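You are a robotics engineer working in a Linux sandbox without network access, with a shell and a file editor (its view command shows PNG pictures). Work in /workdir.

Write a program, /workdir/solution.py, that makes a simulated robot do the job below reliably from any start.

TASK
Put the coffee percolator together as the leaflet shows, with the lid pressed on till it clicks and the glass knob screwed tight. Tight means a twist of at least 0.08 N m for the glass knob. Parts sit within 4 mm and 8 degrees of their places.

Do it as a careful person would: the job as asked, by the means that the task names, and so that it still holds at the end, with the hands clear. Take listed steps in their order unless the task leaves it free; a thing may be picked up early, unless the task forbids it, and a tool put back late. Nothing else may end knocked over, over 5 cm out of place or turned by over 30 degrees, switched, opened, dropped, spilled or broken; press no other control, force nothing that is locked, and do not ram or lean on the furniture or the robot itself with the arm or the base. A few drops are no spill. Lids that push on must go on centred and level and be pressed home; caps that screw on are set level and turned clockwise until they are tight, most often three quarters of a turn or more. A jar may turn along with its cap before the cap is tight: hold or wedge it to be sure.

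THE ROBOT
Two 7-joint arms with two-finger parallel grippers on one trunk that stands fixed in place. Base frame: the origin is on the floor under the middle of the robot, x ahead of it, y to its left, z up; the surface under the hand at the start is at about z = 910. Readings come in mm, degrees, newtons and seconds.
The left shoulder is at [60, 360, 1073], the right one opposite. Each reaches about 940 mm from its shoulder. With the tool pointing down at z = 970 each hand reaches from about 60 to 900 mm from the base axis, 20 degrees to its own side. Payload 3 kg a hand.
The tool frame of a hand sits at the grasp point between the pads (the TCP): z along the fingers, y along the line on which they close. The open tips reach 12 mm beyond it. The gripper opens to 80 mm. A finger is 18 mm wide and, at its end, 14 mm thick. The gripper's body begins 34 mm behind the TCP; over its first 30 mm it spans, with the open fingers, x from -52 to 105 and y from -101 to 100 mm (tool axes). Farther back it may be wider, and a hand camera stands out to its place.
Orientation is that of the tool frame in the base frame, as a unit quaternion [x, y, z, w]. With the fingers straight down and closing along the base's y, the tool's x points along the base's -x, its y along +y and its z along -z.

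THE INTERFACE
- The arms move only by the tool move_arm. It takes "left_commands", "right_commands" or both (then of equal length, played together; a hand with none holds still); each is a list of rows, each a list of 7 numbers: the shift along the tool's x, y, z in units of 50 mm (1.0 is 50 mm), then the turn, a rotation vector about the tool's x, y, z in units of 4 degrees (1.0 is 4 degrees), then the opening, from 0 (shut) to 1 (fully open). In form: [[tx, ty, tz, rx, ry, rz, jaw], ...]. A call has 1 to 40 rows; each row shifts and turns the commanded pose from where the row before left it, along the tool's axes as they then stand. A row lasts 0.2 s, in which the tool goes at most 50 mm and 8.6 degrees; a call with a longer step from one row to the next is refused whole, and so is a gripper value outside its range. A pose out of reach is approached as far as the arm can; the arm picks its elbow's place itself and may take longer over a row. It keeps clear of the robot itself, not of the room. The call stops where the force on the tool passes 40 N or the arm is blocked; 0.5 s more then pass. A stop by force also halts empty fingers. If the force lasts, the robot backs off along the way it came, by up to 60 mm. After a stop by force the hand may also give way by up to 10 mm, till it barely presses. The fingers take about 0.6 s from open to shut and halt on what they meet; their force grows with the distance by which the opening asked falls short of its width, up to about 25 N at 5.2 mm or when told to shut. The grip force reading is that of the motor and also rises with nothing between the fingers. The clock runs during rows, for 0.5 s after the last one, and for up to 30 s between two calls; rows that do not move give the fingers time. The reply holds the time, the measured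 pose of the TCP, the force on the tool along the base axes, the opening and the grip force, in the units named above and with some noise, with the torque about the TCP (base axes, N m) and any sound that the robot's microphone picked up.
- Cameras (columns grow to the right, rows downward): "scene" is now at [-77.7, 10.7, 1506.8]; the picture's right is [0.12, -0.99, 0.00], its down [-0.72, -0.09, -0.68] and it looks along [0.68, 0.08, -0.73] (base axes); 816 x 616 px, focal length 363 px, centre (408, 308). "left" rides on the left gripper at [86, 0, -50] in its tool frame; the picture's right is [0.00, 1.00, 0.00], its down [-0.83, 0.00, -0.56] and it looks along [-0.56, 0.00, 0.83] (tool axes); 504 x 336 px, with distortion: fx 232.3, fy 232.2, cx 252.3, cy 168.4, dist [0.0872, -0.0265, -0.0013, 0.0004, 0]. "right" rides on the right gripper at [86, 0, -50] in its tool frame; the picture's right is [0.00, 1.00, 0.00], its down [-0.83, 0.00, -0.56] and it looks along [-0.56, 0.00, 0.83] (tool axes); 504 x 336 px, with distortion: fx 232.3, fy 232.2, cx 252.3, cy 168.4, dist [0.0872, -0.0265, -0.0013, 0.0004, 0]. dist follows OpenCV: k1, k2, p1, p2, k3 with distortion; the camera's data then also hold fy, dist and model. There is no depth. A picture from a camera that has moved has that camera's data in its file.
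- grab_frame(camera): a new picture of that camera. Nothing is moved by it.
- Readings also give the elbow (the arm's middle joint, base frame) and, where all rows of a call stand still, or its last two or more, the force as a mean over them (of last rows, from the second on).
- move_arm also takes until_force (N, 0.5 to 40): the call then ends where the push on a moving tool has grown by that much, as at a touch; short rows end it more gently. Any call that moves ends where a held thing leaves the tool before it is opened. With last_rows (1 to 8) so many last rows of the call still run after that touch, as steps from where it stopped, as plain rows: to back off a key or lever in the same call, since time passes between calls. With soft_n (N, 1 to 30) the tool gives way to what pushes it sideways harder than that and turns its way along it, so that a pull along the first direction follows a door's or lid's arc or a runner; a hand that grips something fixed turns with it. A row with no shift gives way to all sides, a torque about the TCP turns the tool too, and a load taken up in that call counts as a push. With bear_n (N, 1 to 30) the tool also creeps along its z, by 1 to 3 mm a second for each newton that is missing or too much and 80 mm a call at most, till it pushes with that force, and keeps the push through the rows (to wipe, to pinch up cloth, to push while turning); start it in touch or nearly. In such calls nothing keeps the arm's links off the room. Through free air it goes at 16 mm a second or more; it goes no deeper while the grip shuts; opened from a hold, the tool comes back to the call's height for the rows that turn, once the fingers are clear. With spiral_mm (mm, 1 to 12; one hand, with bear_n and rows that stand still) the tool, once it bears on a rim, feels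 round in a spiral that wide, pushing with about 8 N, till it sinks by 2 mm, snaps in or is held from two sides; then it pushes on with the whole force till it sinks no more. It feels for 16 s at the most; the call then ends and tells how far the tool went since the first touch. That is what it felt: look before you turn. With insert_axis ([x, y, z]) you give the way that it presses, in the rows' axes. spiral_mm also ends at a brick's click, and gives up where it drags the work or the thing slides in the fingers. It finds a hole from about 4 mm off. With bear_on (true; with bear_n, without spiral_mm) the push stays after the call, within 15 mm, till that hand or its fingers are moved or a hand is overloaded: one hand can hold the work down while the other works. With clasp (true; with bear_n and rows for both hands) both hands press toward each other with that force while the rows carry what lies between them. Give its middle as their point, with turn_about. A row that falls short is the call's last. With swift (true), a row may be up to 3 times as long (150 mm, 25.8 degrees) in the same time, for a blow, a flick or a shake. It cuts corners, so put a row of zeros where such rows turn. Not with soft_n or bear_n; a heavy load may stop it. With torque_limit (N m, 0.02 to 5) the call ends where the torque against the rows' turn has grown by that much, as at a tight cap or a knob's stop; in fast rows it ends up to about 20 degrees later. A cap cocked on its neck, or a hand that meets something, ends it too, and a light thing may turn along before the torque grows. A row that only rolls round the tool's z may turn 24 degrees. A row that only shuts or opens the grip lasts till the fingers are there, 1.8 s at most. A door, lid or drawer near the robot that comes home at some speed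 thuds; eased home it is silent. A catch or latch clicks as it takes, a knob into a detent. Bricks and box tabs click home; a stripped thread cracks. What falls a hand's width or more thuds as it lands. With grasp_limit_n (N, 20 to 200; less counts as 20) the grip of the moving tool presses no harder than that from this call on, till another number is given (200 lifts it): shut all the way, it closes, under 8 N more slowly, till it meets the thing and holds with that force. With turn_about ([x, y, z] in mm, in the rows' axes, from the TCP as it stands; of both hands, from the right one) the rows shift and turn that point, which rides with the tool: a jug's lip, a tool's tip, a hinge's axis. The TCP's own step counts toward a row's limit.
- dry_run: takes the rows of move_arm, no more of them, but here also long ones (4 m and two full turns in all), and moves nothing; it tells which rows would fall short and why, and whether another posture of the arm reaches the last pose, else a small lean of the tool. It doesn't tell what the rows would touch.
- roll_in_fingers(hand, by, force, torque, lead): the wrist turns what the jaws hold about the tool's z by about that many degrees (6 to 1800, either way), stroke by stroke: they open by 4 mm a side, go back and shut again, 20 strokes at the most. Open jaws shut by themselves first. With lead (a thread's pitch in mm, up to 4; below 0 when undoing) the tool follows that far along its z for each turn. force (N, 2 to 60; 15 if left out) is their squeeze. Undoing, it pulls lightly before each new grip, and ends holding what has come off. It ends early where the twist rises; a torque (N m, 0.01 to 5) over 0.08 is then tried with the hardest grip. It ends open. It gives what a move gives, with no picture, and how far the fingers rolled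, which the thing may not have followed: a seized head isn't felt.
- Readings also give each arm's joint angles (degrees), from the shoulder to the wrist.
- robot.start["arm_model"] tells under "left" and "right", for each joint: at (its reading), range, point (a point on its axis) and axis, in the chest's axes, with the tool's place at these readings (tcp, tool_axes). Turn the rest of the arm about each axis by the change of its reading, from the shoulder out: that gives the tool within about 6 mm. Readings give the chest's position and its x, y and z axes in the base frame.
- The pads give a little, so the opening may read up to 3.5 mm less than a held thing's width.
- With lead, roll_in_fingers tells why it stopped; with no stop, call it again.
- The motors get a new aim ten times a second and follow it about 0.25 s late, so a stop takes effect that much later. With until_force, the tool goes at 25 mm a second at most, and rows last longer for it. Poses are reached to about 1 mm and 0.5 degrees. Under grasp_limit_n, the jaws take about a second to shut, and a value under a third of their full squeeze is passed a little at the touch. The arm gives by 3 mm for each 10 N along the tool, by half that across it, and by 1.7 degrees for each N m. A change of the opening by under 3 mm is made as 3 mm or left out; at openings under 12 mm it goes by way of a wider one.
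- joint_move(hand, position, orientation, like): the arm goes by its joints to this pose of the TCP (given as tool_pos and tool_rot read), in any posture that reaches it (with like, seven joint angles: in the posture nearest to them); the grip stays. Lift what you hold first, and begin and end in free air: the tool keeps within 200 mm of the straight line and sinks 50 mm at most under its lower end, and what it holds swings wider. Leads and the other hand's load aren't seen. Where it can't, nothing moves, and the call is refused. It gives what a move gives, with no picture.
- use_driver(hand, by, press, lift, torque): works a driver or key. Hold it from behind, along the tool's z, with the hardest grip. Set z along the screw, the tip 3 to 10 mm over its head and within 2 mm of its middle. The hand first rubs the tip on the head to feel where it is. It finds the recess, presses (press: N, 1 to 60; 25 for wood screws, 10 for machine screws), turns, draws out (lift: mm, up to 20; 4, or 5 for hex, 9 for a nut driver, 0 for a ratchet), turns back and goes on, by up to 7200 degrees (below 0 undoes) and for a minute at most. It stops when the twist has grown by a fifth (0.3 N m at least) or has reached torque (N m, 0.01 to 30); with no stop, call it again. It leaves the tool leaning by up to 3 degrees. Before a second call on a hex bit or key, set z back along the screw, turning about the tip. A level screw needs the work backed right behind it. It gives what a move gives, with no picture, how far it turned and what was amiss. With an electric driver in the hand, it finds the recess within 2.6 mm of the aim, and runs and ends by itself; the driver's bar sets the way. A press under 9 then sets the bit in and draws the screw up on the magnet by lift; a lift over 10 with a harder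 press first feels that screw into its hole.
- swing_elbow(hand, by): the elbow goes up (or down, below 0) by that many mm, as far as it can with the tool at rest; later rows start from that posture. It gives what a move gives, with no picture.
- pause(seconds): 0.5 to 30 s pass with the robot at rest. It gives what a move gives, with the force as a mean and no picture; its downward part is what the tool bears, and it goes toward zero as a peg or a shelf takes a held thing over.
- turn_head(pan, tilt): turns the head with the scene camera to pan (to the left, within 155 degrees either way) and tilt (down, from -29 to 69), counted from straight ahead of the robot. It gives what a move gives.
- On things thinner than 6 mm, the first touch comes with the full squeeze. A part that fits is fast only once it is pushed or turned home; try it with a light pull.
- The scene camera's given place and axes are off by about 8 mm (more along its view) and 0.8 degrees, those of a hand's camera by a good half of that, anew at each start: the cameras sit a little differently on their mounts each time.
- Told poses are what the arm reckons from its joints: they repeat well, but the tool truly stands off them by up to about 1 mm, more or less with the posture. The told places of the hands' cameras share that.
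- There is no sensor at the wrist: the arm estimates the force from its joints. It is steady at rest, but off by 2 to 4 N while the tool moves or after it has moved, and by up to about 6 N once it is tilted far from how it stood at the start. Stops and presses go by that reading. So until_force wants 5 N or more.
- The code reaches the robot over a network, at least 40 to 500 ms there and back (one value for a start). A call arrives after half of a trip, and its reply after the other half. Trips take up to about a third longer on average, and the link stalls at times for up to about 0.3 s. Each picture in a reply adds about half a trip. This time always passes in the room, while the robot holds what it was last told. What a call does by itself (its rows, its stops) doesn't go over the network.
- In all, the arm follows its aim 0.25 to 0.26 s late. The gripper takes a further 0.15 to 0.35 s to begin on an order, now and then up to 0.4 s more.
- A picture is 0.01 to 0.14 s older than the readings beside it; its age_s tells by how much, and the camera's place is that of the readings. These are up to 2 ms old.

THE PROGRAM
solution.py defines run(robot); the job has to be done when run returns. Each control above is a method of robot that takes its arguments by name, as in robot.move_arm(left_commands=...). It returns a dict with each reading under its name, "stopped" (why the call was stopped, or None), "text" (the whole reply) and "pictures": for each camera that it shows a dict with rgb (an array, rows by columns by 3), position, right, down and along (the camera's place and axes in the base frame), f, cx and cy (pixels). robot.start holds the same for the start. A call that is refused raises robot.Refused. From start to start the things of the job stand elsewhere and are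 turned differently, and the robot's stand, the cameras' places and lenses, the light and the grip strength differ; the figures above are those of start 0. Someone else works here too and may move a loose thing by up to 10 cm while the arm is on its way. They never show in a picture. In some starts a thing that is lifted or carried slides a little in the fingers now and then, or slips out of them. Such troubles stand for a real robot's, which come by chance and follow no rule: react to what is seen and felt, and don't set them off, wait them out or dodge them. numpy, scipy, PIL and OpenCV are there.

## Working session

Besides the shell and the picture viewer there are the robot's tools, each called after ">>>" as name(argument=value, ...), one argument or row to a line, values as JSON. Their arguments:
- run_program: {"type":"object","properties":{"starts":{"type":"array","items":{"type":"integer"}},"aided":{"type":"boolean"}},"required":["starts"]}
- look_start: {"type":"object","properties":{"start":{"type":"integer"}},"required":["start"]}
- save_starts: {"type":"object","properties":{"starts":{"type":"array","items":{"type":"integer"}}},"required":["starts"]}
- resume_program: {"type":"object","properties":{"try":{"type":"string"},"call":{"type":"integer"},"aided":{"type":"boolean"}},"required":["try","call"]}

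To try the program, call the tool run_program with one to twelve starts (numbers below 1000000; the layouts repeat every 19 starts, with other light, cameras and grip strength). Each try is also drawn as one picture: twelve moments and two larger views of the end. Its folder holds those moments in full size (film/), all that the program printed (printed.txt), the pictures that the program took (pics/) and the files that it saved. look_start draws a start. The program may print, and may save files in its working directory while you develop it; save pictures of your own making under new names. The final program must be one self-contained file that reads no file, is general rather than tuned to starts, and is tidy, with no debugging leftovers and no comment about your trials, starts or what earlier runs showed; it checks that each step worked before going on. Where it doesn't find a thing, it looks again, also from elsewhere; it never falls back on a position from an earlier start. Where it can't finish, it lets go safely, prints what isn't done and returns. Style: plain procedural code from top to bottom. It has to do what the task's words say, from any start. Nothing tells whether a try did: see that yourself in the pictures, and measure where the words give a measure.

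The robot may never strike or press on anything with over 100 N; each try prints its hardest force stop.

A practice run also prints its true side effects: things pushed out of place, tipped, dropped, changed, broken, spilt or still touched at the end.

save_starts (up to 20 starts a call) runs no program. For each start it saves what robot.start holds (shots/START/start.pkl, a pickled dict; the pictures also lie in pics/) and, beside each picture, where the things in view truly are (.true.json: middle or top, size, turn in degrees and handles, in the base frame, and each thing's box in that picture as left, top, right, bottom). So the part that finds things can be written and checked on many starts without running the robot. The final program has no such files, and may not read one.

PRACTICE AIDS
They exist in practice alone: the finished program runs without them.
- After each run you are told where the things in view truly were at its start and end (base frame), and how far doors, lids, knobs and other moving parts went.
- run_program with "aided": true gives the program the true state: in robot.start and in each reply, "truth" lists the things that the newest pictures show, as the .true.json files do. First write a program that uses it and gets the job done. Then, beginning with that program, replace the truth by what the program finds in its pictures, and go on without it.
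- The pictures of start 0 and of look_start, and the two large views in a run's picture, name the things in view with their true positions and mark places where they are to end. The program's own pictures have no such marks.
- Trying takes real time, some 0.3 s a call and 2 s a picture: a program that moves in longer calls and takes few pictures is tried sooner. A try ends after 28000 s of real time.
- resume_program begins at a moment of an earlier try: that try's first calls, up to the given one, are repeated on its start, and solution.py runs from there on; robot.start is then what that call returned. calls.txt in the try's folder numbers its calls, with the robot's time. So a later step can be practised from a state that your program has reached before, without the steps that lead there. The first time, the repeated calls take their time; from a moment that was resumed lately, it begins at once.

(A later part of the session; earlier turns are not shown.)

```bash
cd /workdir && cat src/20_camera.py src/25_find.py
```

```text
# ---------------------------------------------------------------- the hand cameras

TONES = np.float32([[1 / 3, -1.6], [1 / 3, 0], [1 / 3, 1.6]])


def camera_pose(view, fix=None):
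    """Place and axes of a picture's camera, corrected for how it sits on its mount."""
    fix = ARM[view['hand']]['fix'] if fix is None else fix
    axes = view['axes']
    return view['position'] + axes @ fix[:3], axes @ Rotation.from_rotvec(fix[3:6], degrees=True).as_matrix()


def project(view, points):
    place, axes = camera_pose(view)
    local = (np.asarray(points) - place) @ axes
    x, y = (local[..., k] / np.maximum(local[..., 2], 1e-3) for k in (0, 1))
    k1, k2, p1, p2, k3 = view['dist']
    r2 = np.minimum(x * x + y * y, 2.0)
    gain = 1 + r2 * (k1 + r2 * (k2 + r2 * k3))
    u = view['f'] * (x * gain + 2 * p1 * x * y + p2 * (r2 + 2 * x * x)) + view['cx']
    v = view['fy'] * (y * gain + p1 * (r2 + 2 * y * y) + 2 * p2 * x * y) + view['cy']
    return np.clip(np.stack([u, v], -1), -2000, 2000).astype(np.float32)


def sight_lines(view, pixels):
    lens = np.array([[view['f'], 0, view['cx']], [0, view['fy'], view['cy']], [0, 0, 1]])
    flat = cv2.undistortPointsIter(np.reshape(pixels, (-1, 1, 2)).astype(float), lens, np.array(view['dist'], float),
                                   None, None, (3, 30, 1e-9))[:, 0]
    return np.c_[flat, np.ones(len(flat))]


def sample(image, pixels):
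    return cv2.remap(image, pixels, None, cv2.INTER_LINEAR)


def level_grid(box, z, cell):
    """Points of a level plane; box is (x from, x to, y from, y to)."""
    xs, ys = np.arange(box[0], box[1], cell), np.arange(box[2], box[3], cell)
    return np.stack(np.broadcast_arrays(xs[:, None], ys[None], z), -1)


def hull_mask(view, points, mask):
    cv2.fillConvexPoly(mask, cv2.convexHull(project(view, points).reshape(-1, 2).astype(np.int32)), 0)


def prepare(picture, hand):
    arm = ARM[hand]
    view = dict(picture, hand=hand, position=np.array(picture['position'], float))
    left, _, right = np.linalg.svd(np.array([picture['right'], picture['down'], picture['along']], float).T)
    view['axes'] = left @ right
    view['log'] = np.log(picture['rgb'].astype(np.float32) + 12)
    tones = cv2.GaussianBlur(view['log'] @ TONES, (0, 0), 0.7)
    view['slopes'] = np.dstack(np.gradient(tones, axis=(1, 0)))
    tint = cv2.GaussianBlur(view['log'][..., 1:] - view['log'][..., :1], (0, 0), 1.2)
    tint -= np.median(tint, (0, 1))
    vivid = (np.abs(tint[..., 0]) > 0.38) | (tint[..., 1] < -0.6)
    view['dull'] = 1 - cv2.dilate(cv2.morphologyEx(np.float32(vivid), cv2.MORPH_OPEN, np.ones((3, 3))), np.ones((7, 7)))
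    view['clear'] = np.zeros(picture['rgb'].shape[:2], np.float32)
    view['clear'][3:-3, 3:-3] = 1
    for side in (1, -1):
        for outline in (((-1, 14), (16, 14), (-1, -14), (22, -14)), ((-1, -10), (20, 0), (10, -45), (42, -45))):
            corners = [(x, side * (arm['width'] / 2 + y), z) for x in (-11, 11) for y, z in outline]
            hull_mask(view, arm['at'] + np.array(corners) @ arm['axes'].T, view['clear'])
    return view


def counter_texture(view, grid, cell):
    """The picture laid on a level grid with its shading taken out, and where it is usable."""
    pixels = project(view, grid)
    grey = cv2.remap(view['log'].mean(2), pixels, None, cv2.INTER_CUBIC, borderMode=cv2.BORDER_REPLICATE)
    away = grid - camera_pose(view)[0]
    usable = (sample(view['clear'], pixels) > 0.99) & (np.hypot(away[..., 0], away[..., 1]) < -1.2 * away[..., 2])
    return cv2.GaussianBlur(grey, (0, 0), 0.7) - cv2.GaussianBlur(grey, (0, 0), 4 / cell), usable


def match_patches(views, box, z, cell, reach):
    """Pairs of sight lines that meet on the same patch of the counter's pattern."""
    half = 12
    grid = level_grid(box, z, cell)
    layers = [counter_texture(view, grid, cell) for view in views]
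    whole = [cv2.erode(usable.astype(np.uint8), np.ones((2 * half + 1,) * 2)) > 0 for _, usable in layers]
    edge = half + reach
    pairs = []
    for a in range(len(views)):
        for b in range(a):
            found = []
            for i, j in np.argwhere((whole[a] & whole[b])[edge:-edge:16, edge:-edge:16]) * 16 + edge:
                fit = cv2.matchTemplate(layers[b][0][i - edge:i + edge + 1, j - edge:j + edge + 1],
                                        layers[a][0][i - half:i + half + 1, j - half:j + half + 1],
                                        cv2.TM_CCOEFF_NORMED)
                k, m = np.unravel_index(fit.argmax(), fit.shape)
                if fit[k, m] < 0.6 or not 0 < k < 2 * reach or not 0 < m < 2 * reach:
                    continue
                after, before = fit[[k + 1, k], [m, m + 1]], fit[[k - 1, k], [m, m - 1]]
                bend = 2 * fit[k, m] - after - before
                if bend.min() > 0.04:
                    shift = np.array([k, m]) - reach + 0.5 * (after - before) / bend
                    found.append([grid[i, j], grid[i, j] + np.r_[shift * cell, 0]])
            if len(found) > 3:
                found = np.array(found)
                pairs.append([(views[n], sight_lines(views[n], project(views[n], found[:, k])))
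                              for k, n in enumerate((a, b))])
    return pairs


def on_level(view, lines, z, fix=None):
    place, axes = camera_pose(view, fix)
    lines = lines @ axes.T
    return place + lines * ((z - place[2]) / lines[:, 2])[:, None]


def calibrate(views, box, z=COUNTER):
    """Find how both cameras sit on their mounts and the counter's height; returns height and misfit."""
    for cell, reach, scales in ((2.0, 18, (5, 1.5, 0.5)), (1.5, 4, (0.4,)), (1.2, 3, (0.3,))):
        pairs = []
        for hand in SIDE:
            pairs += match_patches([view for view in views if view['hand'] == hand], box, z, cell, reach)

        def gaps(values):
            fix = dict(zip(SIDE, (values[:6], values[6:12])))
            ends = [[on_level(view, lines, values[12], fix[view['hand']]) for view, lines in pair] for pair in pairs]
            return np.concatenate([(a - b)[:, :2].ravel() for a, b in ends]
                                  + [values[:12] / np.tile([20, 20, 20, 2, 2, 2], 2), (values[12:] - COUNTER) / 10])

        values = np.r_[ARM['left']['fix'], ARM['right']['fix'], z]
        for scale in scales:
            values = least_squares(gaps, values, loss='cauchy', f_scale=scale).x
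        ARM['left']['fix'], ARM['right']['fix'], z = values[:6], values[6:12], values[12]
    return z, np.median(np.abs(gaps(values))), len(gaps(values))


# ---------------------------------------------------------------- finding the parts in pictures

RINGS = {
    'pot': [(46.2, 135, 1), (50, 135, 0.6)],
    'stem': [(29, 5.5, 1)],
    'basket': [(32.2, 45, 1), (36, 45, 0.7), (4.4, 42, 0.4), (7.7, 42, 0.3)],
    'plate': [(35.9, 2.8, 1), (4.6, 16.3, 0.5)],
    'lid': [(50.5, 10.3, 1), (12, 30.5, 0.5), (16.3, 31, 0.2)],
    'tip': [(3, 136, 1)],
}
HULLS = {
    'knob': [(11.5, 0), (16.2, 8.5), (16.2, 21.5), (13.7, 26.3), (6, 30.5)],
    'spring': [(7, 0.7), (7, 15.3)],
}
FINE = 1.5


def laid_flat(view, box, z):
    """The picture's log colours on a level grid, where they are usable, and where they are dull as steel or glass."""
    grid = level_grid(box, z, FINE)
    pixels = project(view, grid)
    away = grid - camera_pose(view)[0]
    usable = (sample(view['clear'], pixels) > 0.99) & (np.hypot(away[..., 0], away[..., 1]) < -1.5 * away[..., 2])
    usable = cv2.erode(usable.astype(np.float32), np.ones((5, 5)))
    return sample(view['log'], pixels), usable, usable * sample(view['dull'], pixels)


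def polar_kernel(reach):
    steps = FINE * np.arange(-int(reach / FINE), int(reach / FINE) + 1)
    return np.hypot(steps[:, None], steps[None]), np.arctan2(steps[None], steps[:, None])


def spread(image, kernel, total=None):
    return cv2.filter2D(image, -1, kernel / (total or kernel.sum()), borderType=cv2.BORDER_CONSTANT)


def ring_scores(view, name, box, z):
    """For each place of the foot: how well edges follow the part's circles, and how much of them is in view."""
    score = seen = 0
    for radius, height, weight in RINGS[name]:
        flat, usable, dull = laid_flat(view, box, z + height)
        tones = cv2.GaussianBlur(flat @ TONES, (0, 0), 0.7)
        down, across = np.gradient(tones, axis=(0, 1))
        strength = dull / ((down ** 2 + across ** 2).sum(2) + 0.02 ** 2)
        out, angle = polar_kernel(radius + 4)
        ring = np.exp(-0.5 * (out - radius) ** 2)
        total = ring.sum() * sum(w for _, _, w in RINGS[name]) / weight
        score += spread((down ** 2 - across ** 2).sum(2) * strength, ring * np.cos(2 * angle), total)
        score += spread(2 * (down * across).sum(2) * strength, ring * np.sin(2 * angle), total)
        seen += spread(usable, ring, total)
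    return score, seen


def blob_contrast(layer, radius, around):
    """By how much a disc stands above all that lies round it."""
    out, angle = polar_kernel(around[1])
    ring = (out > around[0]) & (out < around[1])
    sides = [spread(layer, ring * (np.cos(angle - side) > 0.85)) for side in np.radians(range(0, 360, 45))]
    return spread(layer, 1.0 * (out < radius)) - np.sort(sides, 0)[-2:].mean(0)


def blob_scores(view, name, box, z):
    """The same for the knob, by its green tint, and for the spring, by its dark bore."""
    flat, usable, dull = laid_flat(view, box, z + (15 if name == 'knob' else 12))
    disc = 1.0 * (polar_kernel(30)[0] < (22 if name == 'knob' else 11))
    seen = 1.0 * (spread(usable, disc) > 0.97)
    if name == 'knob':
        score = blob_contrast(flat @ np.float32([-1, 0.7, 0.3]), 14, (22, 28)) / 0.16
    else:
        score = cv2.dilate(blob_contrast(-flat.mean(2), 3.5, (8, 13)), np.ones((3, 3))) / 0.6
    return np.clip(score, 0, 1) * seen * (spread(dull, disc) > 0.85), seen


def scan(views, name, box, z):
    """Places of a level grid and how much the part seems to stand at each, from 0 to about 1."""
    score, seen = 0, 0
    for view in views:
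        fit, part = (ring_scores if name in RINGS else blob_scores)(view, name, box, z)
        score, seen = score + fit, seen + part
    return level_grid(box, z, FINE), score / np.maximum(seen, 0.7 + 0.15 * len(views))


def outline(view, name, foot, axes=np.eye(3)):
    """Points on a part's edges, counted from its foot, with their normals in the picture and their weights."""
    turns = np.array([heading(angle) for angle in np.arange(0, 360, 7.5)])
    if name in RINGS:
        loops = np.array([radius * turns + height * UP for radius, height, _ in RINGS[name]]) @ axes.T
        weights = [weight for _, _, weight in RINGS[name]]
    else:
        points = np.vstack([radius * turns + height * UP for radius, height in HULLS[name]]) @ axes.T
        pixels = project(view, foot + points)
        hull = cv2.convexHull(pixels, returnPoints=False).ravel()
        hull = np.r_[hull, hull[0]]
        way = np.r_[0, np.cumsum(np.linalg.norm(np.diff(pixels[hull], axis=0), axis=1))]
        steps = np.linspace(0, way[-1], len(turns), endpoint=False)
        loops, weights = np.array([np.interp(steps, way, points[hull, k]) for k in range(3)]).T[None], [1]
    pixels = project(view, foot + loops)
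    normals = (np.roll(pixels, 1, 1) - np.roll(pixels, -1, 1))[..., ::-1] * [1, -1]
    normals /= np.linalg.norm(normals, axis=-1, keepdims=True) + 1e-6
    return loops.reshape(-1, 3), normals.reshape(-1, 2), np.repeat(weights, len(turns)) / sum(weights) / len(turns)


def edge_match(view, feet, points, normals, weights):
    """How well the picture's edges follow an outline set at each of these places."""
    pixels = project(view, feet[:, None] + points)
    slopes = sample(view['slopes'], pixels).reshape(pixels.shape + (2,))
    across = np.linalg.norm(np.einsum('knit,ni->knt', slopes, normals), axis=-1)
    along = np.linalg.norm(np.einsum('knit,ni->knt', slopes, normals[:, ::-1] * [1, -1]), axis=-1)
    seen = sample(view['clear'], pixels) * weights
    return ((across / (across + 0.12) - along / (along + 0.12)) * seen).sum(1) / np.maximum(seen.sum(1), 0.7)


def refine(view, name, foot, reach=4.0):
    """The place near this one where the part fits the picture best, and how well it fits."""
    for span, step in ((reach, 0.5), (0.5, 0.125)):
        feet = foot + level_grid((-span, span + 0.01) * 2, 0, step).reshape(-1, 3)
        match = edge_match(view, feet, *outline(view, name, foot))
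        foot = feet[match.argmax()]
    return foot, match.max()
```

```bash
cd /workdir && cat src/30_room.py
```

```text
# ---------------------------------------------------------------- free room over the counter

def front_edge(views):
    """The x at which the bright counter begins."""
    grid = level_grid((300, 800, -250, 250), COUNTER, 4.0)
    steps = 0
    for view in views:
        pixels = project(view, grid)
        grey, clear = sample(view['log'], pixels).mean(2), sample(view['clear'], pixels)
        steps = steps + (np.clip(grey[4:] - grey[:-4], -0.5, 0.5) * clear[4:] * clear[:-4]).sum(1)
    return grid[2 + np.argmax(steps), 0, 0]


def map_counter(views):
    """Map the other things: where views agree on the counter's pattern, it is bare and their sight lines are free."""
    box, z = ROOM['box'], ROOM['z']
    grid = level_grid(box, z, 2.0)
    layers = []
    for view in views:
        texture, usable = counter_texture(view, grid, 2.0)
        texture = np.clip(texture, -0.06, 0.06)
        layers.append((texture / (np.sqrt(cv2.GaussianBlur(texture ** 2, (0, 0), 3)) + 1e-4), usable))
    votes = np.zeros((len(views),) + grid.shape[:2], np.uint8)
    for a in range(len(views)):
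        for b in range(a):
            if np.linalg.norm(views[a]['position'] - views[b]['position']) > 60:
                alike = cv2.GaussianBlur(layers[a][0] * layers[b][0], (0, 0), 3) > 0.55
                votes[[a, b]] += alike & layers[a][1] & layers[b][1]
    grid = level_grid(box, z, CELL)
    height, confirmed = np.full(grid.shape[:2], 100, np.float32), 0
    for view, agreed in zip(views, votes):
        bare = cv2.morphologyEx((agreed >= 2).astype(np.uint8), cv2.MORPH_OPEN, np.ones((7, 7)))
        confirmed = confirmed + bare[::2, ::2]
        place = camera_pose(view)[0]
        for level in range(0, 100, 8):
            below = place[:2] + (grid[..., :2] - place[:2]) * (place[2] - z) / (place[2] - z - level)
            cells = ((below - [box[0], box[2]]) / 2.0).astype(np.float32)
            free = cv2.remap(bare, cells[..., 1], cells[..., 0], cv2.INTER_NEAREST) > 0
            height[free] = np.minimum(height[free], level)
    taken = (confirmed < 2) & (grid[..., 0] > ROOM['edge'] + 20) & (gaps_to(grid, columns()) > 18)
    taken = cv2.morphologyEx(taken.astype(np.uint8), cv2.MORPH_OPEN, np.ones((4, 4)))
    tall = cv2.morphologyEx(cv2.morphologyEx(taken, cv2.MORPH_CLOSE, np.ones((6, 6))), cv2.MORPH_OPEN, np.ones((25, 25)))
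    tall &= cv2.dilate((height > 90).astype(np.uint8), np.ones((21, 21)))
    ROOM['to_any'] = CELL * cv2.distanceTransform(1 - taken, cv2.DIST_L2, 5)
    ROOM['to_tall'] = CELL * cv2.distanceTransform(1 - tall, cv2.DIST_L2, 5)
    ROOM['low'] = cv2.GaussianBlur(cv2.dilate(height * taken, np.ones((5, 5))), (0, 0), 1.5)


def look_up(layer, points):
    box, layer = ROOM['box'], ROOM[layer]
    i = np.clip(np.rint((points[..., 0] - box[0]) / CELL), 0, layer.shape[0] - 1).astype(int)
    j = np.clip(np.rint((points[..., 1] - box[2]) / CELL), 0, layer.shape[1] - 1).astype(int)
    return layer[i, j]


def pot_columns(at):
    stands = [(0, 54, 135), (68, 11, 124), (88, 11, 124), (-68, 13, 100), (-88, 13, 130)]
    return [(*(at + out * heading(ROOM['handle']))[:2], radius, at[2] + top) for out, radius, top in stands]


def columns(skip=()):
    """The parts as upright cylinders (x, y, radius, z of the top)."""
    found = []
    for name, at in PLACE.items():
        if name == 'pot' and name not in skip:
            found += pot_columns(at)
        elif name not in skip:
            found += [(*at[:2], radius, at[2] + top) for radius, top in PARTS[name]['bulk']]
    return found


def hand_points(hand, poses, opening, holds=None):
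    """Points on the underside of the hand, the wrist and what the hand holds, for each pose."""
    ring = np.array([heading(angle) for angle in range(0, 360, 30)])
    points = [(x, side * (opening / 2 + y), z) for x in (-9, 9) for side in (1, -1)
              for y, z in ((0, 12), (14, 12), (16, -8), (26, -28))]
    points += [(x, y, -34) for x in (-27, 0, 27) for y in np.linspace(-101, 101, 13)]
    points += [(x, y, z) for y in (-16, 16) for x, z in ((-52, -38), (-52, -75), (55, -55), (80, -40), (110, -50))]
    points += [(x, side * 95, -115) for x in (-30, 30) for side in (1, -1)]
    points = np.vstack([points, 46 * ring - 100 * UP, 60 * ring - 160 * UP])
    poses = np.atleast_2d(poses)
    axes = Rotation.from_euler('ZY', poses[:, 3:] * [1, -1], degrees=True).as_matrix() * [-1, 1, -1]
    parts = [poses[:, None, :3] + points @ axes.transpose(0, 2, 1)]
    along = axes[:, :, 2]
    wrist = poses[:, :3] - 207 * along
    inward = SHOULDER[hand] - wrist
    offset = inward - along * (inward * along).sum(1, keepdims=True)
    joint = wrist + 88 * offset / np.linalg.norm(offset, axis=1, keepdims=True)
    inward *= [1, 1, 0] / np.linalg.norm(inward[:, :2], axis=1, keepdims=True)
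    parts.append((0.7 * joint + 0.3 * wrist + 74 * along)[:, None] + 40 * ring @ axes.transpose(0, 2, 1))
    for back in (0, 60, 120):
        parts.append((joint + back * inward + (0.2 * back - 60) * UP)[:, None] + 55 * ring)
    if holds:
        drop = PARTS[holds].get('grip', 135) + 3
        parts.append(poses[:, None, :3] + PARTS[holds]['bulk'][0][0] * ring - drop * UP)
    return np.concatenate(parts, 1)


def gaps_to(points, cylinders):
    gap = np.full(points.shape[:-1], 200.0)
    for x, y, radius, top in cylinders:
        aside = np.hypot(points[..., 0] - x, points[..., 1] - y) - radius
        gap = np.minimum(gap, np.hypot(np.maximum(aside, 0), np.maximum(points[..., 2] - top, 0)))
    return gap


def gap_cost(gap):
    return 30 * np.exp(-gap / 10) + 300 * (gap < 6)


def crowding(points, cylinders):
    """Cost of each set of points for coming near the parts, tall things and low clutter."""
    above = points[..., 2] - ROOM['z']
    to_tall = np.hypot(look_up('to_tall', points), np.maximum(above - TALLEST, 0))
    sunk = np.maximum(look_up('low', points) - above, 0)
    return gap_cost(gaps_to(points, cylinders).min(-1)) + gap_cost(to_tall.min(-1) - 4) + 0.15 * sunk.max(-1) \
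        + 0.01 * sunk.sum(-1)


def travel(robot, hand, goal):
    """Up, across at a height that clears everything, and down to the goal."""
    arm, start, goal = ARM[hand], pose_of(hand), np.asarray(goal, float)
    cylinders = columns(skip=[arm['holds']])
    for z in np.arange(max(start[2], goal[2]), 1340, 15):
        corners = raised(start, z - start[2]), raised(goal, z - goal[2])
        points = hand_points(hand, line_to(hand, *corners, 15.0), arm['jaw'], arm['holds'])
        if crowding(points, cylinders).max() < 5:
            break
    return move(robot, hand, *corners, goal)
```

```bash
cd /workdir && cat src/50_job.py
```

```text
# ---------------------------------------------------------------- looking round

def other(hand):
    return 'left' if hand == 'right' else 'right'


def park(robot, hand):
    goal = np.array([340, 470 * SIDE[hand], 1260, 0, 0])
    if np.linalg.norm(ARM[hand]['at'] - goal[:3]) > 20:
        move(robot, hand, raised(pose_of(hand), max(0, 1225 - ARM[hand]['at'][2])), goal)


def survey(robot):
    """Pictures of the counter from above, by both hands and from all sides."""
    views = []
    for hand in SIDE:
        park(robot, hand)
    for hand, side in SIDE.items():
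        set_jaws(robot, hand, 80)
        move(robot, hand, (580, 40 + 130 * side, 1220, -90 * side, -15))
        views.append(look(robot, hand, 'survey'))
        edge = ROOM.setdefault('edge', front_edge(views))
        for x, y, yaw, tilt in ((150, 400, -100, -20), (280, 400, -180, -25), (290, 150, -195, -35), (130, 130, -185, -10),
                                (90, 260, -10, 5), (130, 330, 80, -15)):
            move(robot, hand, (edge + x, 40 + y * side, 1220, yaw * side, tilt))
            views.append(look(robot, hand, 'survey'))
        park(robot, hand)
    ROOM['box'] = (edge - 60, edge + 500, -620, 720)
    return views


# ---------------------------------------------------------------- choosing how to take a part

def grip_height(name, tilt):
    """A tilted finger reaches lower with its corner, so it grips a little higher."""
    tilt = np.radians(np.abs(tilt))
    return PARTS[name]['grip'] + 12 * np.cos(tilt) + 9 * np.sin(tilt) - 12


def round_poses(hand, point, tilts):
    """Poses at a point for every turn that the wrist can take and these tilts."""
    turns = bearing(SHOULDER[hand], point) + SIDE[hand] * np.arange(-195, 100, 15)
    return np.array([[*point, yaw, tilt] for tilt in tilts for yaw in turns])


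def reaches_pot(hand, name, pot, tilts):
    tilts = np.atleast_1d(tilts)
    poses = np.tile([*pot, bearing(SHOULDER[hand], pot) + 180, 0], (len(tilts), 1))
    poses[:, 2] += PARTS[name]['entry'] + PARTS[name]['grip'] + 14
    poses[:, 4] = tilts
    return (stretch(hand, poses) < REACH - 4) & (tilts >= -25)


def grasps(name, at):
    """Per hand: the poses that take a part standing here, their points and their cost apart from the pot."""
    found = {}
    for hand in SIDE:
        poses = round_poses(hand, at, (0, -12, -24, -36))
        poses[:, 2] += grip_height(name, poses[:, 4])
        poses = poses[np.maximum(stretch(hand, poses), stretch(hand, raised(poses, 45))) < REACH + 3]
        if len(poses):
            points = hand_points(hand, poses, PARTS[name]['opening'])
            turn = np.abs(poses[:, 3] - bearing(SHOULDER[hand], at) + 60 * SIDE[hand])
            cost = crowding(points, columns(skip=[name, 'pot'])) + 0.5 * np.abs(poses[:, 4]) + 0.01 * turn
            found[hand] = poses, points, cost + 0.01 * stretch(hand, poses)
    return found


def best_grasp(name, found, pot):
    """(cost, hand, pose, whether that hand can go on to the pot with this tilt)."""
    best = 1000.0, None, None, False
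    for hand, (poses, points, cost) in found.items():
        direct = reaches_pot(hand, name, pot, poses[:, 4])
        cost = cost + gap_cost(gaps_to(points, pot_columns(pot)).min(-1)) + 45 * ~direct
        k = cost.argmin()
        if cost[k] < best[0]:
            best = cost[k], hand, poses[k], direct[k]
    return best


def free_spots(name, radius):
    """Places on the bare counter with room for a part of this radius."""
    edge = ROOM['edge']
    spots = level_grid((edge + radius + 8, edge + 270 - radius, -400, 500), ROOM['z'], 15.0).reshape(-1, 3)
    room = np.minimum(look_up('to_any', spots), gaps_to(spots, columns(skip=PARTS_IN + [name])))
    return spots[room > radius + 12]


def nearer_hand(point):
    return min(SIDE, key=lambda hand: np.linalg.norm(point - SHOULDER[hand]))


def overreach(pot):
    """Cost of a place of the pot for the hand that has to work upright on top of it."""
    excess = stretch(nearer_hand(pot), [*(pot + 200 * UP), 0, 0]) - REACH
    return 600 * (excess > 0) + max(excess + 30, 0)


# ---------------------------------------------------------------- taking, carrying and setting down

def holding(hand):
    return ARM[hand]['holds'] and abs(ARM[hand]['width'] - PARTS[ARM[hand]['holds']]['width']) < 3


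def let_go(robot, hand, opening, rise=70):
    set_jaws(robot, hand, opening)
    ARM[hand]['holds'] = None
    move(robot, hand, raised(pose_of(hand), rise), step=20.0)


def come_over(robot, hand, name, pose, heights):
    """Come down over a part, looking at it at each height; the corrected pose, or None if it has gone."""
    for height in heights:
        before = PLACE[name].copy()
        travel(robot, hand, raised(pose, height))
        if not spot(robot, hand, name):
            search(robot, name)
            return None
        if np.linalg.norm(PLACE[name] - before) > 10:
            return None
        pose = pose + np.r_[PLACE[name] - before, 0, 0]
    return pose


def pick(robot, name):
    """Take a part and lift it; gives the hand and whether it reaches the pot with it, or None."""
    cost, hand, pose, direct = best_grasp(name, grasps(name, PLACE[name]), PLACE['pot'])
    log('grasp', name, round(cost), hand, pose, direct)
    if cost > 300:
        raise Unfinished(f'no hand gets at the {name}')
    park(robot, other(hand))
    set_jaws(robot, hand, PARTS[name]['opening'])
    pose = come_over(robot, hand, name, pose, (150, 55))
    if pose is None:
        return None
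    move(robot, hand, raised(pose, 30))
    if move(robot, hand, pose, step=5.0, until_force=8):
        set_jaws(robot, hand, 0)
        ARM[hand]['holds'] = name
        ARM[hand]['part'] = (PLACE[name] - ARM[hand]['at']) @ ARM[hand]['axes'] * [1, 0, 1]
        ARM[hand]['upright'] = ARM[hand]['tilt']
        if holding(hand):
            move(robot, hand, raised(pose, 25), step=10.0)
            look(robot, hand, 'lifted ' + name)
        if holding(hand):
            return hand, direct
    let_go(robot, hand, PARTS[name]['opening'])
    return None


def carrying_pose(hand, foot, yaw):
    """The pose that brings the held part upright with its foot at this point."""
    arm = ARM[hand]
    return np.r_[foot - tool_axes(yaw, arm['upright']) @ arm['part'], yaw, arm['upright']]


def set_aside(robot, hand):
    """Set the held part down where a hand can best take it to the pot."""
    name = ARM[hand]['holds']
    best = 1000.0, None, None
    for at in free_spots(name, PARTS[name]['bulk'][0][0])[::5]:
        poses = np.array([carrying_pose(hand, at, pose[3]) for pose in round_poses(hand, at, [0])])
        poses = poses[stretch(hand, raised(poses, 45)) < REACH]
        if len(poses):
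            cost = crowding(hand_points(hand, poses, PARTS[name]['opening']), columns(skip=[name]))
            onward = best_grasp(name, grasps(name, at), PLACE['pot'])
            total = cost.min() + onward[0] + 100 * (not onward[3]) + 0.02 * np.linalg.norm(at - PLACE[name])
            if total < best[0]:
                best = total, at, poses[cost.argmin()]
    _, at, pose = best
    if at is None:
        raise Unfinished(f'there is no room to set the {name} down')
    travel(robot, hand, raised(pose, 25))
    if holding(hand):
        move(robot, hand, raised(pose, -3), step=3.0, until_force=6)
        PLACE[name] = at
    let_go(robot, hand, PARTS[name]['opening'])


def rim_grasp(to):
    """(cost, hand, pose) of the best pinch of the pot's rim for taking it to this place."""
    pot = PLACE['pot']
    best = 1000.0, None, None
    for hand in SIDE:
        for side in (90, -90):
            poses = round_poses(hand, pot + 135 * UP, [0])
            poses[:, :3] += 49 * np.array([heading(yaw + side) for yaw in poses[:, 3]])
            cost = 1000.0 * (np.abs(wrapped(2 * (poses[:, 3] + side - ROOM['handle']))) < 50)
            for ends in (poses, poses + np.r_[to - pot, 0, 0]):
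                turn = np.abs(ends[:, 3] - bearing(SHOULDER[hand], ends[0]) + 45 * SIDE[hand])
                cost += crowding(hand_points(hand, ends, 24), columns(skip=PARTS_IN + ['pot']))
                cost += 1000 * ((stretch(hand, raised(ends, 25)) > REACH + 3) | (turn > 152))
                cost += 0.005 * stretch(hand, ends)
            if cost.min() < best[0]:
                best = cost.min(), hand, poses[cost.argmin()]
    return best


def way_is_free(start, end):
    """Whether the pot, its handle and its spout pass everything on the straight way."""
    way = np.linspace(start, end, 12)
    cylinders = columns(skip=PARTS_IN + ['pot'])
    gaps = [gaps_to(way, cylinders) - 54, look_up('to_any', way) - 56, look_up('to_tall', way) - 110]
    gaps += [gaps_to(way + out * heading(ROOM['handle']) + 35 * UP, cylinders) - 18 for out in (-80, 80)]
    return all(gap.min() >= min(gap[0] - 3, 8) for gap in gaps)


def better_pot_place(names):
    """Where to move the pot if no hand reaches over it upright or it bars the way to a part; else None."""
    pot = PLACE['pot']
    found = {name: grasps(name, PLACE[name]) for name in names}

    def trouble(at):
        costs = [best_grasp(name, found[name], at)[0] for name in names] + [overreach(at)]
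        urgent = len(costs) if names[0] == 'lid' else 1
        return sum(costs[:urgent]) + np.minimum(costs[urgent:], 170).sum()

    best = trouble(pot) - 120, None
    for at in free_spots('pot', 54):
        if np.linalg.norm(at - pot) < 220 and way_is_free(pot, at):
            cost = trouble(at) + 0.1 * np.linalg.norm(at - pot)
            if cost < best[0]:
                best = min(best, (cost + rim_grasp(at)[0], at), key=lambda option: option[0])
    log('room', round(trouble(pot)), round(best[0]), best[1])
    return best[1]


def move_pot(robot, to):
    """Pinch the pot's rim and set it down at this place."""
    _, hand, pose = rim_grasp(to)
    park(robot, other(hand))
    set_jaws(robot, hand, 24)
    pose = come_over(robot, hand, 'pot', pose, (150, 60))
    if pose is None:
        return
    move(robot, hand, raised(pose, 25))
    shift = np.r_[to - PLACE['pot'], 0, 0]
    if move(robot, hand, pose, step=5.0, until_force=8) and 0.5 < set_jaws(robot, hand, 0) < 8:
        move(robot, hand, raised(pose, 6), raised(pose + shift, 6), raised(pose + shift, 1), step=10.0)
        PLACE['pot'] = PLACE['pot'] + (ARM[hand]['at'] - pose[:3]) * [1, 1, 0]
    let_go(robot, hand, 24, 110)
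    spot(robot, hand, 'pot') or search(robot, 'pot')


# ---------------------------------------------------------------- putting the parts in

def pot_yaw(hand, foot):
    """The turn of the hand with the most room and reach over the pot."""
    poses = np.array([carrying_pose(hand, foot, pose[3]) for pose in round_poses(hand, foot, [0])])
    turn = np.abs(poses[:, 3] - bearing(SHOULDER[hand], foot) + 150 * SIDE[hand])
    cost = crowding(hand_points(hand, poses, 40), columns(skip=PARTS)) + 0.05 * turn
    return poses[np.argmin(cost + 10 * np.maximum(stretch(hand, raised(poses, 14)) - REACH, 0)), 3]


def viewing_pose(point, yaw, tilt, z, angle):
    """The pose at height z whose camera sees the point at this angle from the fingers' direction."""
    axes = tool_axes(yaw, tilt)
    line = axes @ [-np.sin(np.radians(angle)), 0, np.cos(np.radians(angle))]
    start = point - axes @ CAMERA_IN_TOOL
    return np.r_[start + line * (z - start[2]) / line[2], yaw, tilt]


def put_in(robot, hand):
    """Carry the held part over the pot, line it up and lower it to its place."""
    arm = ARM[hand]
    name = arm['holds']
    part = PARTS[name]
    for _ in range(4):
        before = PLACE['pot'].copy()
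        if not reaches_pot(hand, name, before, arm['upright'])[0]:
            break
        yaw = pot_yaw(hand, before + part['entry'] * UP)
        z = max(carrying_pose(hand, before + (part['entry'] + 25) * UP, yaw)[2], 1135)
        travel(robot, hand, viewing_pose(before + part['entry'] * UP, yaw, arm['upright'], z, 13))
        if not holding(hand):
            return False
        axis = line_up(robot, hand, name)
        if axis is None or np.linalg.norm(PLACE['pot'] - before) > 10:
            continue
        move(robot, hand, carrying_pose(hand, axis + (part['entry'] + 22) * UP, yaw),
             carrying_pose(hand, axis + (part['entry'] + 8) * UP, yaw), step=15.0)
        look(robot, hand, 'over ' + name)
        if not holding(hand):
            return False
        end = carrying_pose(hand, axis + part['let_go'] * UP, yaw)
        end = raised(end, 0.5 if name == 'knob' else -0.5)
        end[2] = max(end[2], ROOM['z'] + 141 + (end[2] - hand_points(hand, end, 40)[0, 16:65, 2].min()) * (name != 'knob'))
        move(robot, hand, end, step=2.5, until_force=6)
        depth = arm['at'][2] - carrying_pose(hand, axis + part['let_go'] * UP, yaw)[2]
        log('depth', name, round(depth, 1))
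        if depth < 0.5 * (part['entry'] - part['let_go']) or name in ('lid', 'knob'):
            look(robot, hand, 'in ' + name)
            let_go(robot, hand, part['opening'], 45)
            PLACE[name] = axis + part['seat'] * UP
            PARTS_IN.append(name)
            move(robot, hand, viewing_pose(axis + 135 * UP, yaw, arm['upright'], 1130, 22))
            look(robot, hand, 'placed ' + name)
            return True
        move(robot, hand, carrying_pose(hand, axis + (part['entry'] + 15) * UP, yaw), step=10.0)
    set_aside(robot, hand)
    return False


def fit_part(robot, name):
    for _ in range(9):
        to = better_pot_place(ORDER[ORDER.index(name):]) if name != 'knob' else None
        if to is not None:
            move_pot(robot, to)
            continue
        taken = pick(robot, name)
        if taken is None:
            continue
        hand, direct = taken
        if not direct:
            set_aside(robot, hand)
        elif put_in(robot, hand):
            return
        if ARM[hand]['holds']:
            log('LOST', name)
            look(robot, hand, 'lost ' + name)
            let_go(robot, hand, 60)
            search(robot, name)
    raise Unfinished(f'the {name} would not go into its place')


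def upright_over(robot, name, height, opening):
    """Bring the nearer hand upright over the part on top of the pot; the pose at this height, or None."""
    hand = nearer_hand(PLACE['pot'])
    set_jaws(robot, hand, opening)
    pose = np.r_[PLACE[name] + height * UP, bearing(SHOULDER[hand], PLACE['pot']) - 90 * SIDE[hand], 0]
    return hand, come_over(robot, hand, name, pose, (55,))


def press_lid(robot):
    for _ in range(4):
        park(robot, other(nearer_hand(PLACE['pot'])))
        hand, pose = upright_over(robot, 'lid', 31 + 12, 17)
        if pose is None:
            continue
        move(robot, hand, raised(pose, 12))
        move(robot, hand, raised(pose, -5), step=1.5, until_force=6)
        heard = ARM[hand]['text']
        for force in (15, 30):
            if 'snap' not in heard:
                reply = robot.move_arm(**{hand + '_commands': [[0.0] * 6 + [17 / 80]] * 8}, bear_n=force)
                heard = reply['text']
                take_readings(hand, reply)
        log('lid heard', 'snap' in heard)
        move(robot, hand, raised(pose, 60), step=25.0)
        look(robot, hand, 'pressed lid')
        return


def wedge_pose(hand):
    """Shut fingertips beside the pot's wall, where the handle or the spout will soon run against them."""
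    pot = PLACE['pot']
    best = np.inf, None
    for aside in range(-10, 75, 5):
        angle = bearing(pot, SHOULDER[hand]) - aside * SIDE[hand]
        pose = np.r_[pot + 74 * heading(angle) + 85 * UP, wrapped(angle + 180), 50]
        spin = (ROOM['handle'] - angle) % 180
        cost = crowding(hand_points(hand, [pose, drawn_back(pose, 110)], 0), columns(skip=PARTS)).max()
        cost += 0.1 * spin + 0.1 * abs(aside - 25) + 1000 * (not 28 < spin < 150 or stretch(hand, pose) > REACH)
        if cost < best[0]:
            best = cost, pose
    return best[1]


def drawn_back(pose, by):
    return pose - np.r_[by * tool_axes(*pose[3:])[:, 2], 0, 0]


def screw_knob(robot):
    for _ in range(4):
        helper = other(nearer_hand(PLACE['pot']))
        park(robot, other(helper))
        set_jaws(robot, helper, 0)
        travel(robot, helper, drawn_back(wedge_pose(helper), 110))
        hand, pose = upright_over(robot, 'knob', 21, 54)
        if pose is None:
            continue
        move(robot, hand, raised(pose, 30))
        move(robot, hand, pose, step=5.0, until_force=8)
        set_jaws(robot, hand, 0)
        wedge = wedge_pose(helper)
        move(robot, helper, drawn_back(wedge, 110), drawn_back(wedge, 30))
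        move(robot, helper, wedge, step=5.0, until_force=8)
        for _ in range(6):
            if not ROOM['latched']:
                set_jaws(robot, hand, 0)
                before = pose_of(hand)
                reply = robot.move_arm(**{hand + '_commands': [[0.0] * 7] * 8}, bear_n=25)
                take_readings(hand, reply)
                set_jaws(robot, hand, 54)
                move(robot, hand, raised(before, 16))
                move(robot, hand, before, step=5.0, until_force=8)
                look(robot, hand, 'repressed')
            reply = robot.roll_in_fingers(hand=hand, by=360, torque=0.14, lead=3)
            take_readings(hand, reply)
            look(robot, hand, 'rolled')
            if 'rose' in reply['text'] and ROOM['latched']:
                break
        ARM[hand]['jaw'] = 54
        move(robot, helper, drawn_back(wedge, 110))
        let_go(robot, hand, 54, 70)
        look(robot, hand, 'screwed')
        park(robot, hand)
        return


class Unfinished(Exception):
    pass


def run(robot):
    robot = Spy(robot)
    wake_arms(robot)
    try:
        views = survey(robot)
        ROOM['z'], misfit, count = calibrate(views, ROOM['box'])
        log('cal', ROOM['edge'], ROOM['z'], misfit, count, ARM['left']['fix'].round(2), ARM['right']['fix'].round(2))
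        pickle.dump((ROOM['z'], ARM['left']['fix'], ARM['right']['fix'], ROOM['edge']), open('cal.pk', 'wb'))
        find_parts(robot, views)
        map_counter(views)
        for name in ORDER:
            fit_part(robot, name)
            if name == 'lid':
                press_lid(robot)
        screw_knob(robot)
    except Unfinished as trouble:
        print('Not done:', trouble)
    for hand in SIDE:
        park(robot, hand)
    log('END', ROOM['latched'], {k: v for k, v in TRUE.items() if k != 'leaflet'})
```

```bash
cd /workdir && cat dev/devlib.py dev/stubs.py dev/off.py dev/t12.py dev/explib.py tools/sum.sh
```

```text
import pickle
NAMES={'percolator pot':'pot','pump stem':'stem','basket spring':'spring','coffee basket':'basket','spreader plate':'plate','percolator lid':'lid','glass knob':'knob','percolator leaflet':'leaflet'}
TRUE={}
DEV={'n':0,'log':open('log.txt','w')}
def log(*a):
    print(*a,file=DEV['log'],flush=True)
def upd(r,name=''):
    for x in r.get('truth') or []:
        if x['name'] in NAMES:
            k=NAMES[x['name']]; v=x['centre']+[x['tilt'],x['yaw']]
            if TRUE.get(k)!=v: log('   truth',name,k,v,x['foot_top_z'])
            TRUE[k]=v
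class Spy:
    def __init__(s,robot):
        s.robot=robot; s.start=robot.start; s.Refused=robot.Refused; s.k=0; upd(robot.start)
    def __getattr__(s,name):
        def call(**kw):
            r=getattr(s.robot,name)(**kw); s.k+=1
            if name=='grab_frame':
                cam=kw['camera']; pic=dict(r['pictures'][cam]); pic['png']=cv2.imencode('.png',pic.pop('rgb'))[1]
                tag='%03d_%s'%(s.k,cam[0]); log(s.k,'shot',tag,DEV.get('tag','')); upd(r,tag)
                pickle.dump(dict(pic=pic,truth=r.get('truth'),TRUE=dict(TRUE),tag=DEV.get('tag',''),hand=cam,arm={k:v for k,v in ARM.get(cam,{}).items()}),open(tag+'.pkl','wb'))
            else:
                h=kw.get('hand') or ('left' if 'left_commands' in kw else 'right')
                extra=[l for l in r['text'].split('\n') if not l.startswith(('time_s','left_','right_','chest','head','left joints','right joints'))]
                if h+'_tool_pos' in r:
                    R=Rotation.from_quat(r[h+'_tool_rot']).as_matrix()
                    log(s.k,name[:4],h[0],r[h+'_tool_pos'],'y%.0f t%.1f r%.1f'%(bearing((0,0),R[:,1])-90,np.degrees(np.arcsin(-R[2,0])),np.degrees(np.arcsin(R[2,1]))),'F',r[h+'_contact_force'],'Tz',r[h+'_wrist_torque'][2],'w',r[h+'_grip_width'],'t',r['time_s'],{k:v for k,v in kw.items() if 'commands' not in k} or '',extra or '')
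                else: log(s.k,name,extra)
            return r
        return call
def shot(robot,hand,tag):
    DEV['tag']=tag
    return robot.grab_frame(camera=hand)['pictures'][hand]

FOOT={}
def true_foot(name):
    t=TRUE[name]; half={'pot':67.5,'stem':66,'spring':8,'basket':22.5,'plate':8,'lid':15.5,'knob':15.5}[name]
    p=np.array([t[0],t[1],t[2]-half],float)
    if p[2]<912: p[2]=ROOM['z']
    if name=='pot': p-=1.5*heading(t[4]); ROOM['handle']=t[4]
    return p
def look(robot,hand,tag=''):
    return prepare(shot(robot,hand,tag),hand)
def find_parts(robot,views):
    for name in PARTS: PLACE[name]=true_foot(name)
def spot(robot,hand,name):
    look(robot,hand,'spot '+name); PLACE[name]=true_foot(name)
    if name in ('lid','knob') and PLACE[name][2]>1000: PLACE['pot']=true_foot('pot')
    if TRUE[name][3]>20: raise Unfinished(name+' lies tilted')
    return True
def search(robot,name):
    for hand in SIDE: park(robot,hand)
    robot.grab_frame(camera='scene')
    PLACE[name]=true_foot(name)
    if TRUE[name][3]>20: raise Unfinished(name+' lies tilted')
    return True
def line_up(robot,hand,name):
    look(robot,hand,'line '+name); PLACE['pot']=true_foot('pot')
    a=ARM[hand]; p=(true_foot(name)-a['at'])@a['axes']; log('inhand',name,a['part'].round(1),p.round(1),'tilt',TRUE[name][3])
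    if np.linalg.norm(p-a['part'])>2: a['part']=p
    axis=PLACE['pot'].copy()
    if name in ('spring','basket','plate'): axis[:2]=true_foot('stem')[:2]
    if name=='knob': axis[:2]=true_foot('lid')[:2]
    return axis
import sys,glob,time,os
sys.path.insert(0,'/workdir/tools')
from shots import *
for f in sorted(glob.glob('/workdir/src/[0-9]*.py')): exec(compile(open(f).read(),f,'exec'))
np.set_printoptions(precision=2,suppress=True,linewidth=170)
def dataset(run,tag=''):
    D=[load(f) for f in sorted(glob.glob('/workdir/runs/%s/[0-9]*_?.pkl'%run))]
    return [d for d in D if any(d['tag'].startswith(t) for t in tag.split(','))]
def reset():
    for h in SIDE: ARM[h]=dict(fix=np.zeros(6),holds=None)
def toview(d):
    h=d['hand']; fix=ARM[h]['fix']; ARM[h]=dict(d['arm']); ARM[h]['fix']=fix
    v=prepare(d['pic'],h); v['d']=d; return v
def log(*a): pass
def setup(run):
    reset(); D=dataset(run); V=[toview(d) for d in D if d['tag']=='survey' and d['hand']!='scene']
    z,ARM['left']['fix'],ARM['right']['fix'],edge=pickle.load(open('/workdir/runs/%s/cal.pk'%run,'rb'))
    ROOM.clear(); ROOM.update(z=z,edge=edge,box=(edge-60,edge+500,-620,720))
    return D,V
HALF={'pot':67.5,'stem':66,'spring':8,'basket':22.5,'plate':8,'lid':15.5,'knob':15.5}
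def tfoot(T,name):
    t=T[name]; p=np.array([t[0],t[1],t[2]-HALF[name]],float)
    if p[2]<912: p[2]=ROOM['z']
    if name=='pot': p-=1.5*heading(t[4])
    return p
def truth_place(T):
    PLACE.clear()
    for n in PARTS: PLACE[n]=tfoot(T,n)
    ROOM['handle']=T['pot'][4]
RUNS=[r.split('/')[-2] for r in sorted(glob.glob('/workdir/runs/0*/cal.pk')) if r.split('/')[-2]>='012']
def crop(v,p,half,size=150):
    u=project(v,p); s=size/(2*half*v['f']/((p-camera_pose(v)[0])@camera_pose(v)[1][:,2]))
    M=np.array([[s,0,size/2-s*u[0]],[0,s,size/2-s*u[1]]]); return cv2.warpAffine(v['rgb'],M,(size,size),flags=cv2.INTER_CUBIC),M
from off import *
res={}
rng=np.random.default_rng(0)
for run in RUNS:
    D,V=setup(run)
    for d in D:
        w=d['tag'].split()
        if w[0] not in('spot','line','placed') or d['hand']=='scene': continue
        jobs=[]
        if w[0]=='spot': jobs=[w[1]] if not(w[1]=='knob' and d['TRUE']['knob'][2]>1000) else ['lid']
        elif w[1]=='knob' or d['tag']=='placed lid': jobs=['lid']
        else: jobs=['pot']+(['tip'] if d['tag'] in('line spring','line basket','line plate','placed stem','placed spring','placed basket') else [])+([w[1]] if d['tag'] in('placed basket','placed plate') else [])
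        v=toview(d)
        for n in jobs:
            c=tfoot(d['TRUE'],'stem' if n=='tip' else n); key=n
            if n=='tip': c[2]=ROOM['z']
            elif c[2]>912: c[2]=ROOM['z']+PARTS[n]['seat']; key+=' in'
            elif w[0]=='spot': key+=' hi' if d['arm']['at'][2]-c[2]-PARTS[n].get('grip',135)>100 else ' lo'
            p,q=refine(v,n,c+np.r_[rng.uniform(-2,2,2),0],6 if n=='tip' else 4)
            e=p-c; h=heading(d['arm']['yaw']); res.setdefault(key,[]).append((e@h,e@np.cross(UP,h),q))
            if np.linalg.norm(e)>2: print(run,d['file'][-9:],d['tag'],n,e,round(q,2))
for k in sorted(res):
    r=np.array(res[k]); print('%-10s n%3d bias'%(k,len(r)),np.median(r[:,:2],0),'sd',r[:,:2].std(0),'q',np.percentile(r[:,2],[0,10,50,100]))

def log(*a):
    s=' '.join(str(x) for x in a)
    if s.startswith('   truth') or ' shot ' in s: return
    print(s[:230].replace("the force on the tool changed by as much as was asked","touch"),file=DEV['log'],flush=True)
def tr(robot,h):
    r=robot.grab_frame(camera=h)
    log('      ',[l for l in r['text'].split('\n') if 'heard' in l],[(k,TRUE[k][:3],TRUE[k][3],TRUE[k][4]) for k in ('pot','lid','knob') if k in TRUE],'rel',(TRUE['lid'][4]-TRUE['knob'][4])%360)
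def bear(robot,h,f,n=6,**kw):
    r=robot.move_arm(**{h+'_commands':[[0.0]*6+[ARM[h]['jaw']/80]]*n},bear_n=f,**kw); take_readings(h,r); return r
for d in "$@"; do echo "== $d"; grep -h "^cal\|^depth\|^inhand\|^lid h\|LOST\|roll\|reach\|thud\|^room\|^grasp\|^END\|left the\|slip" /workdir/runs/$d/log.txt | grep -v shot| sed 's/F \[.*\] Tz//' | cut -c1-${W:-170}; done
```

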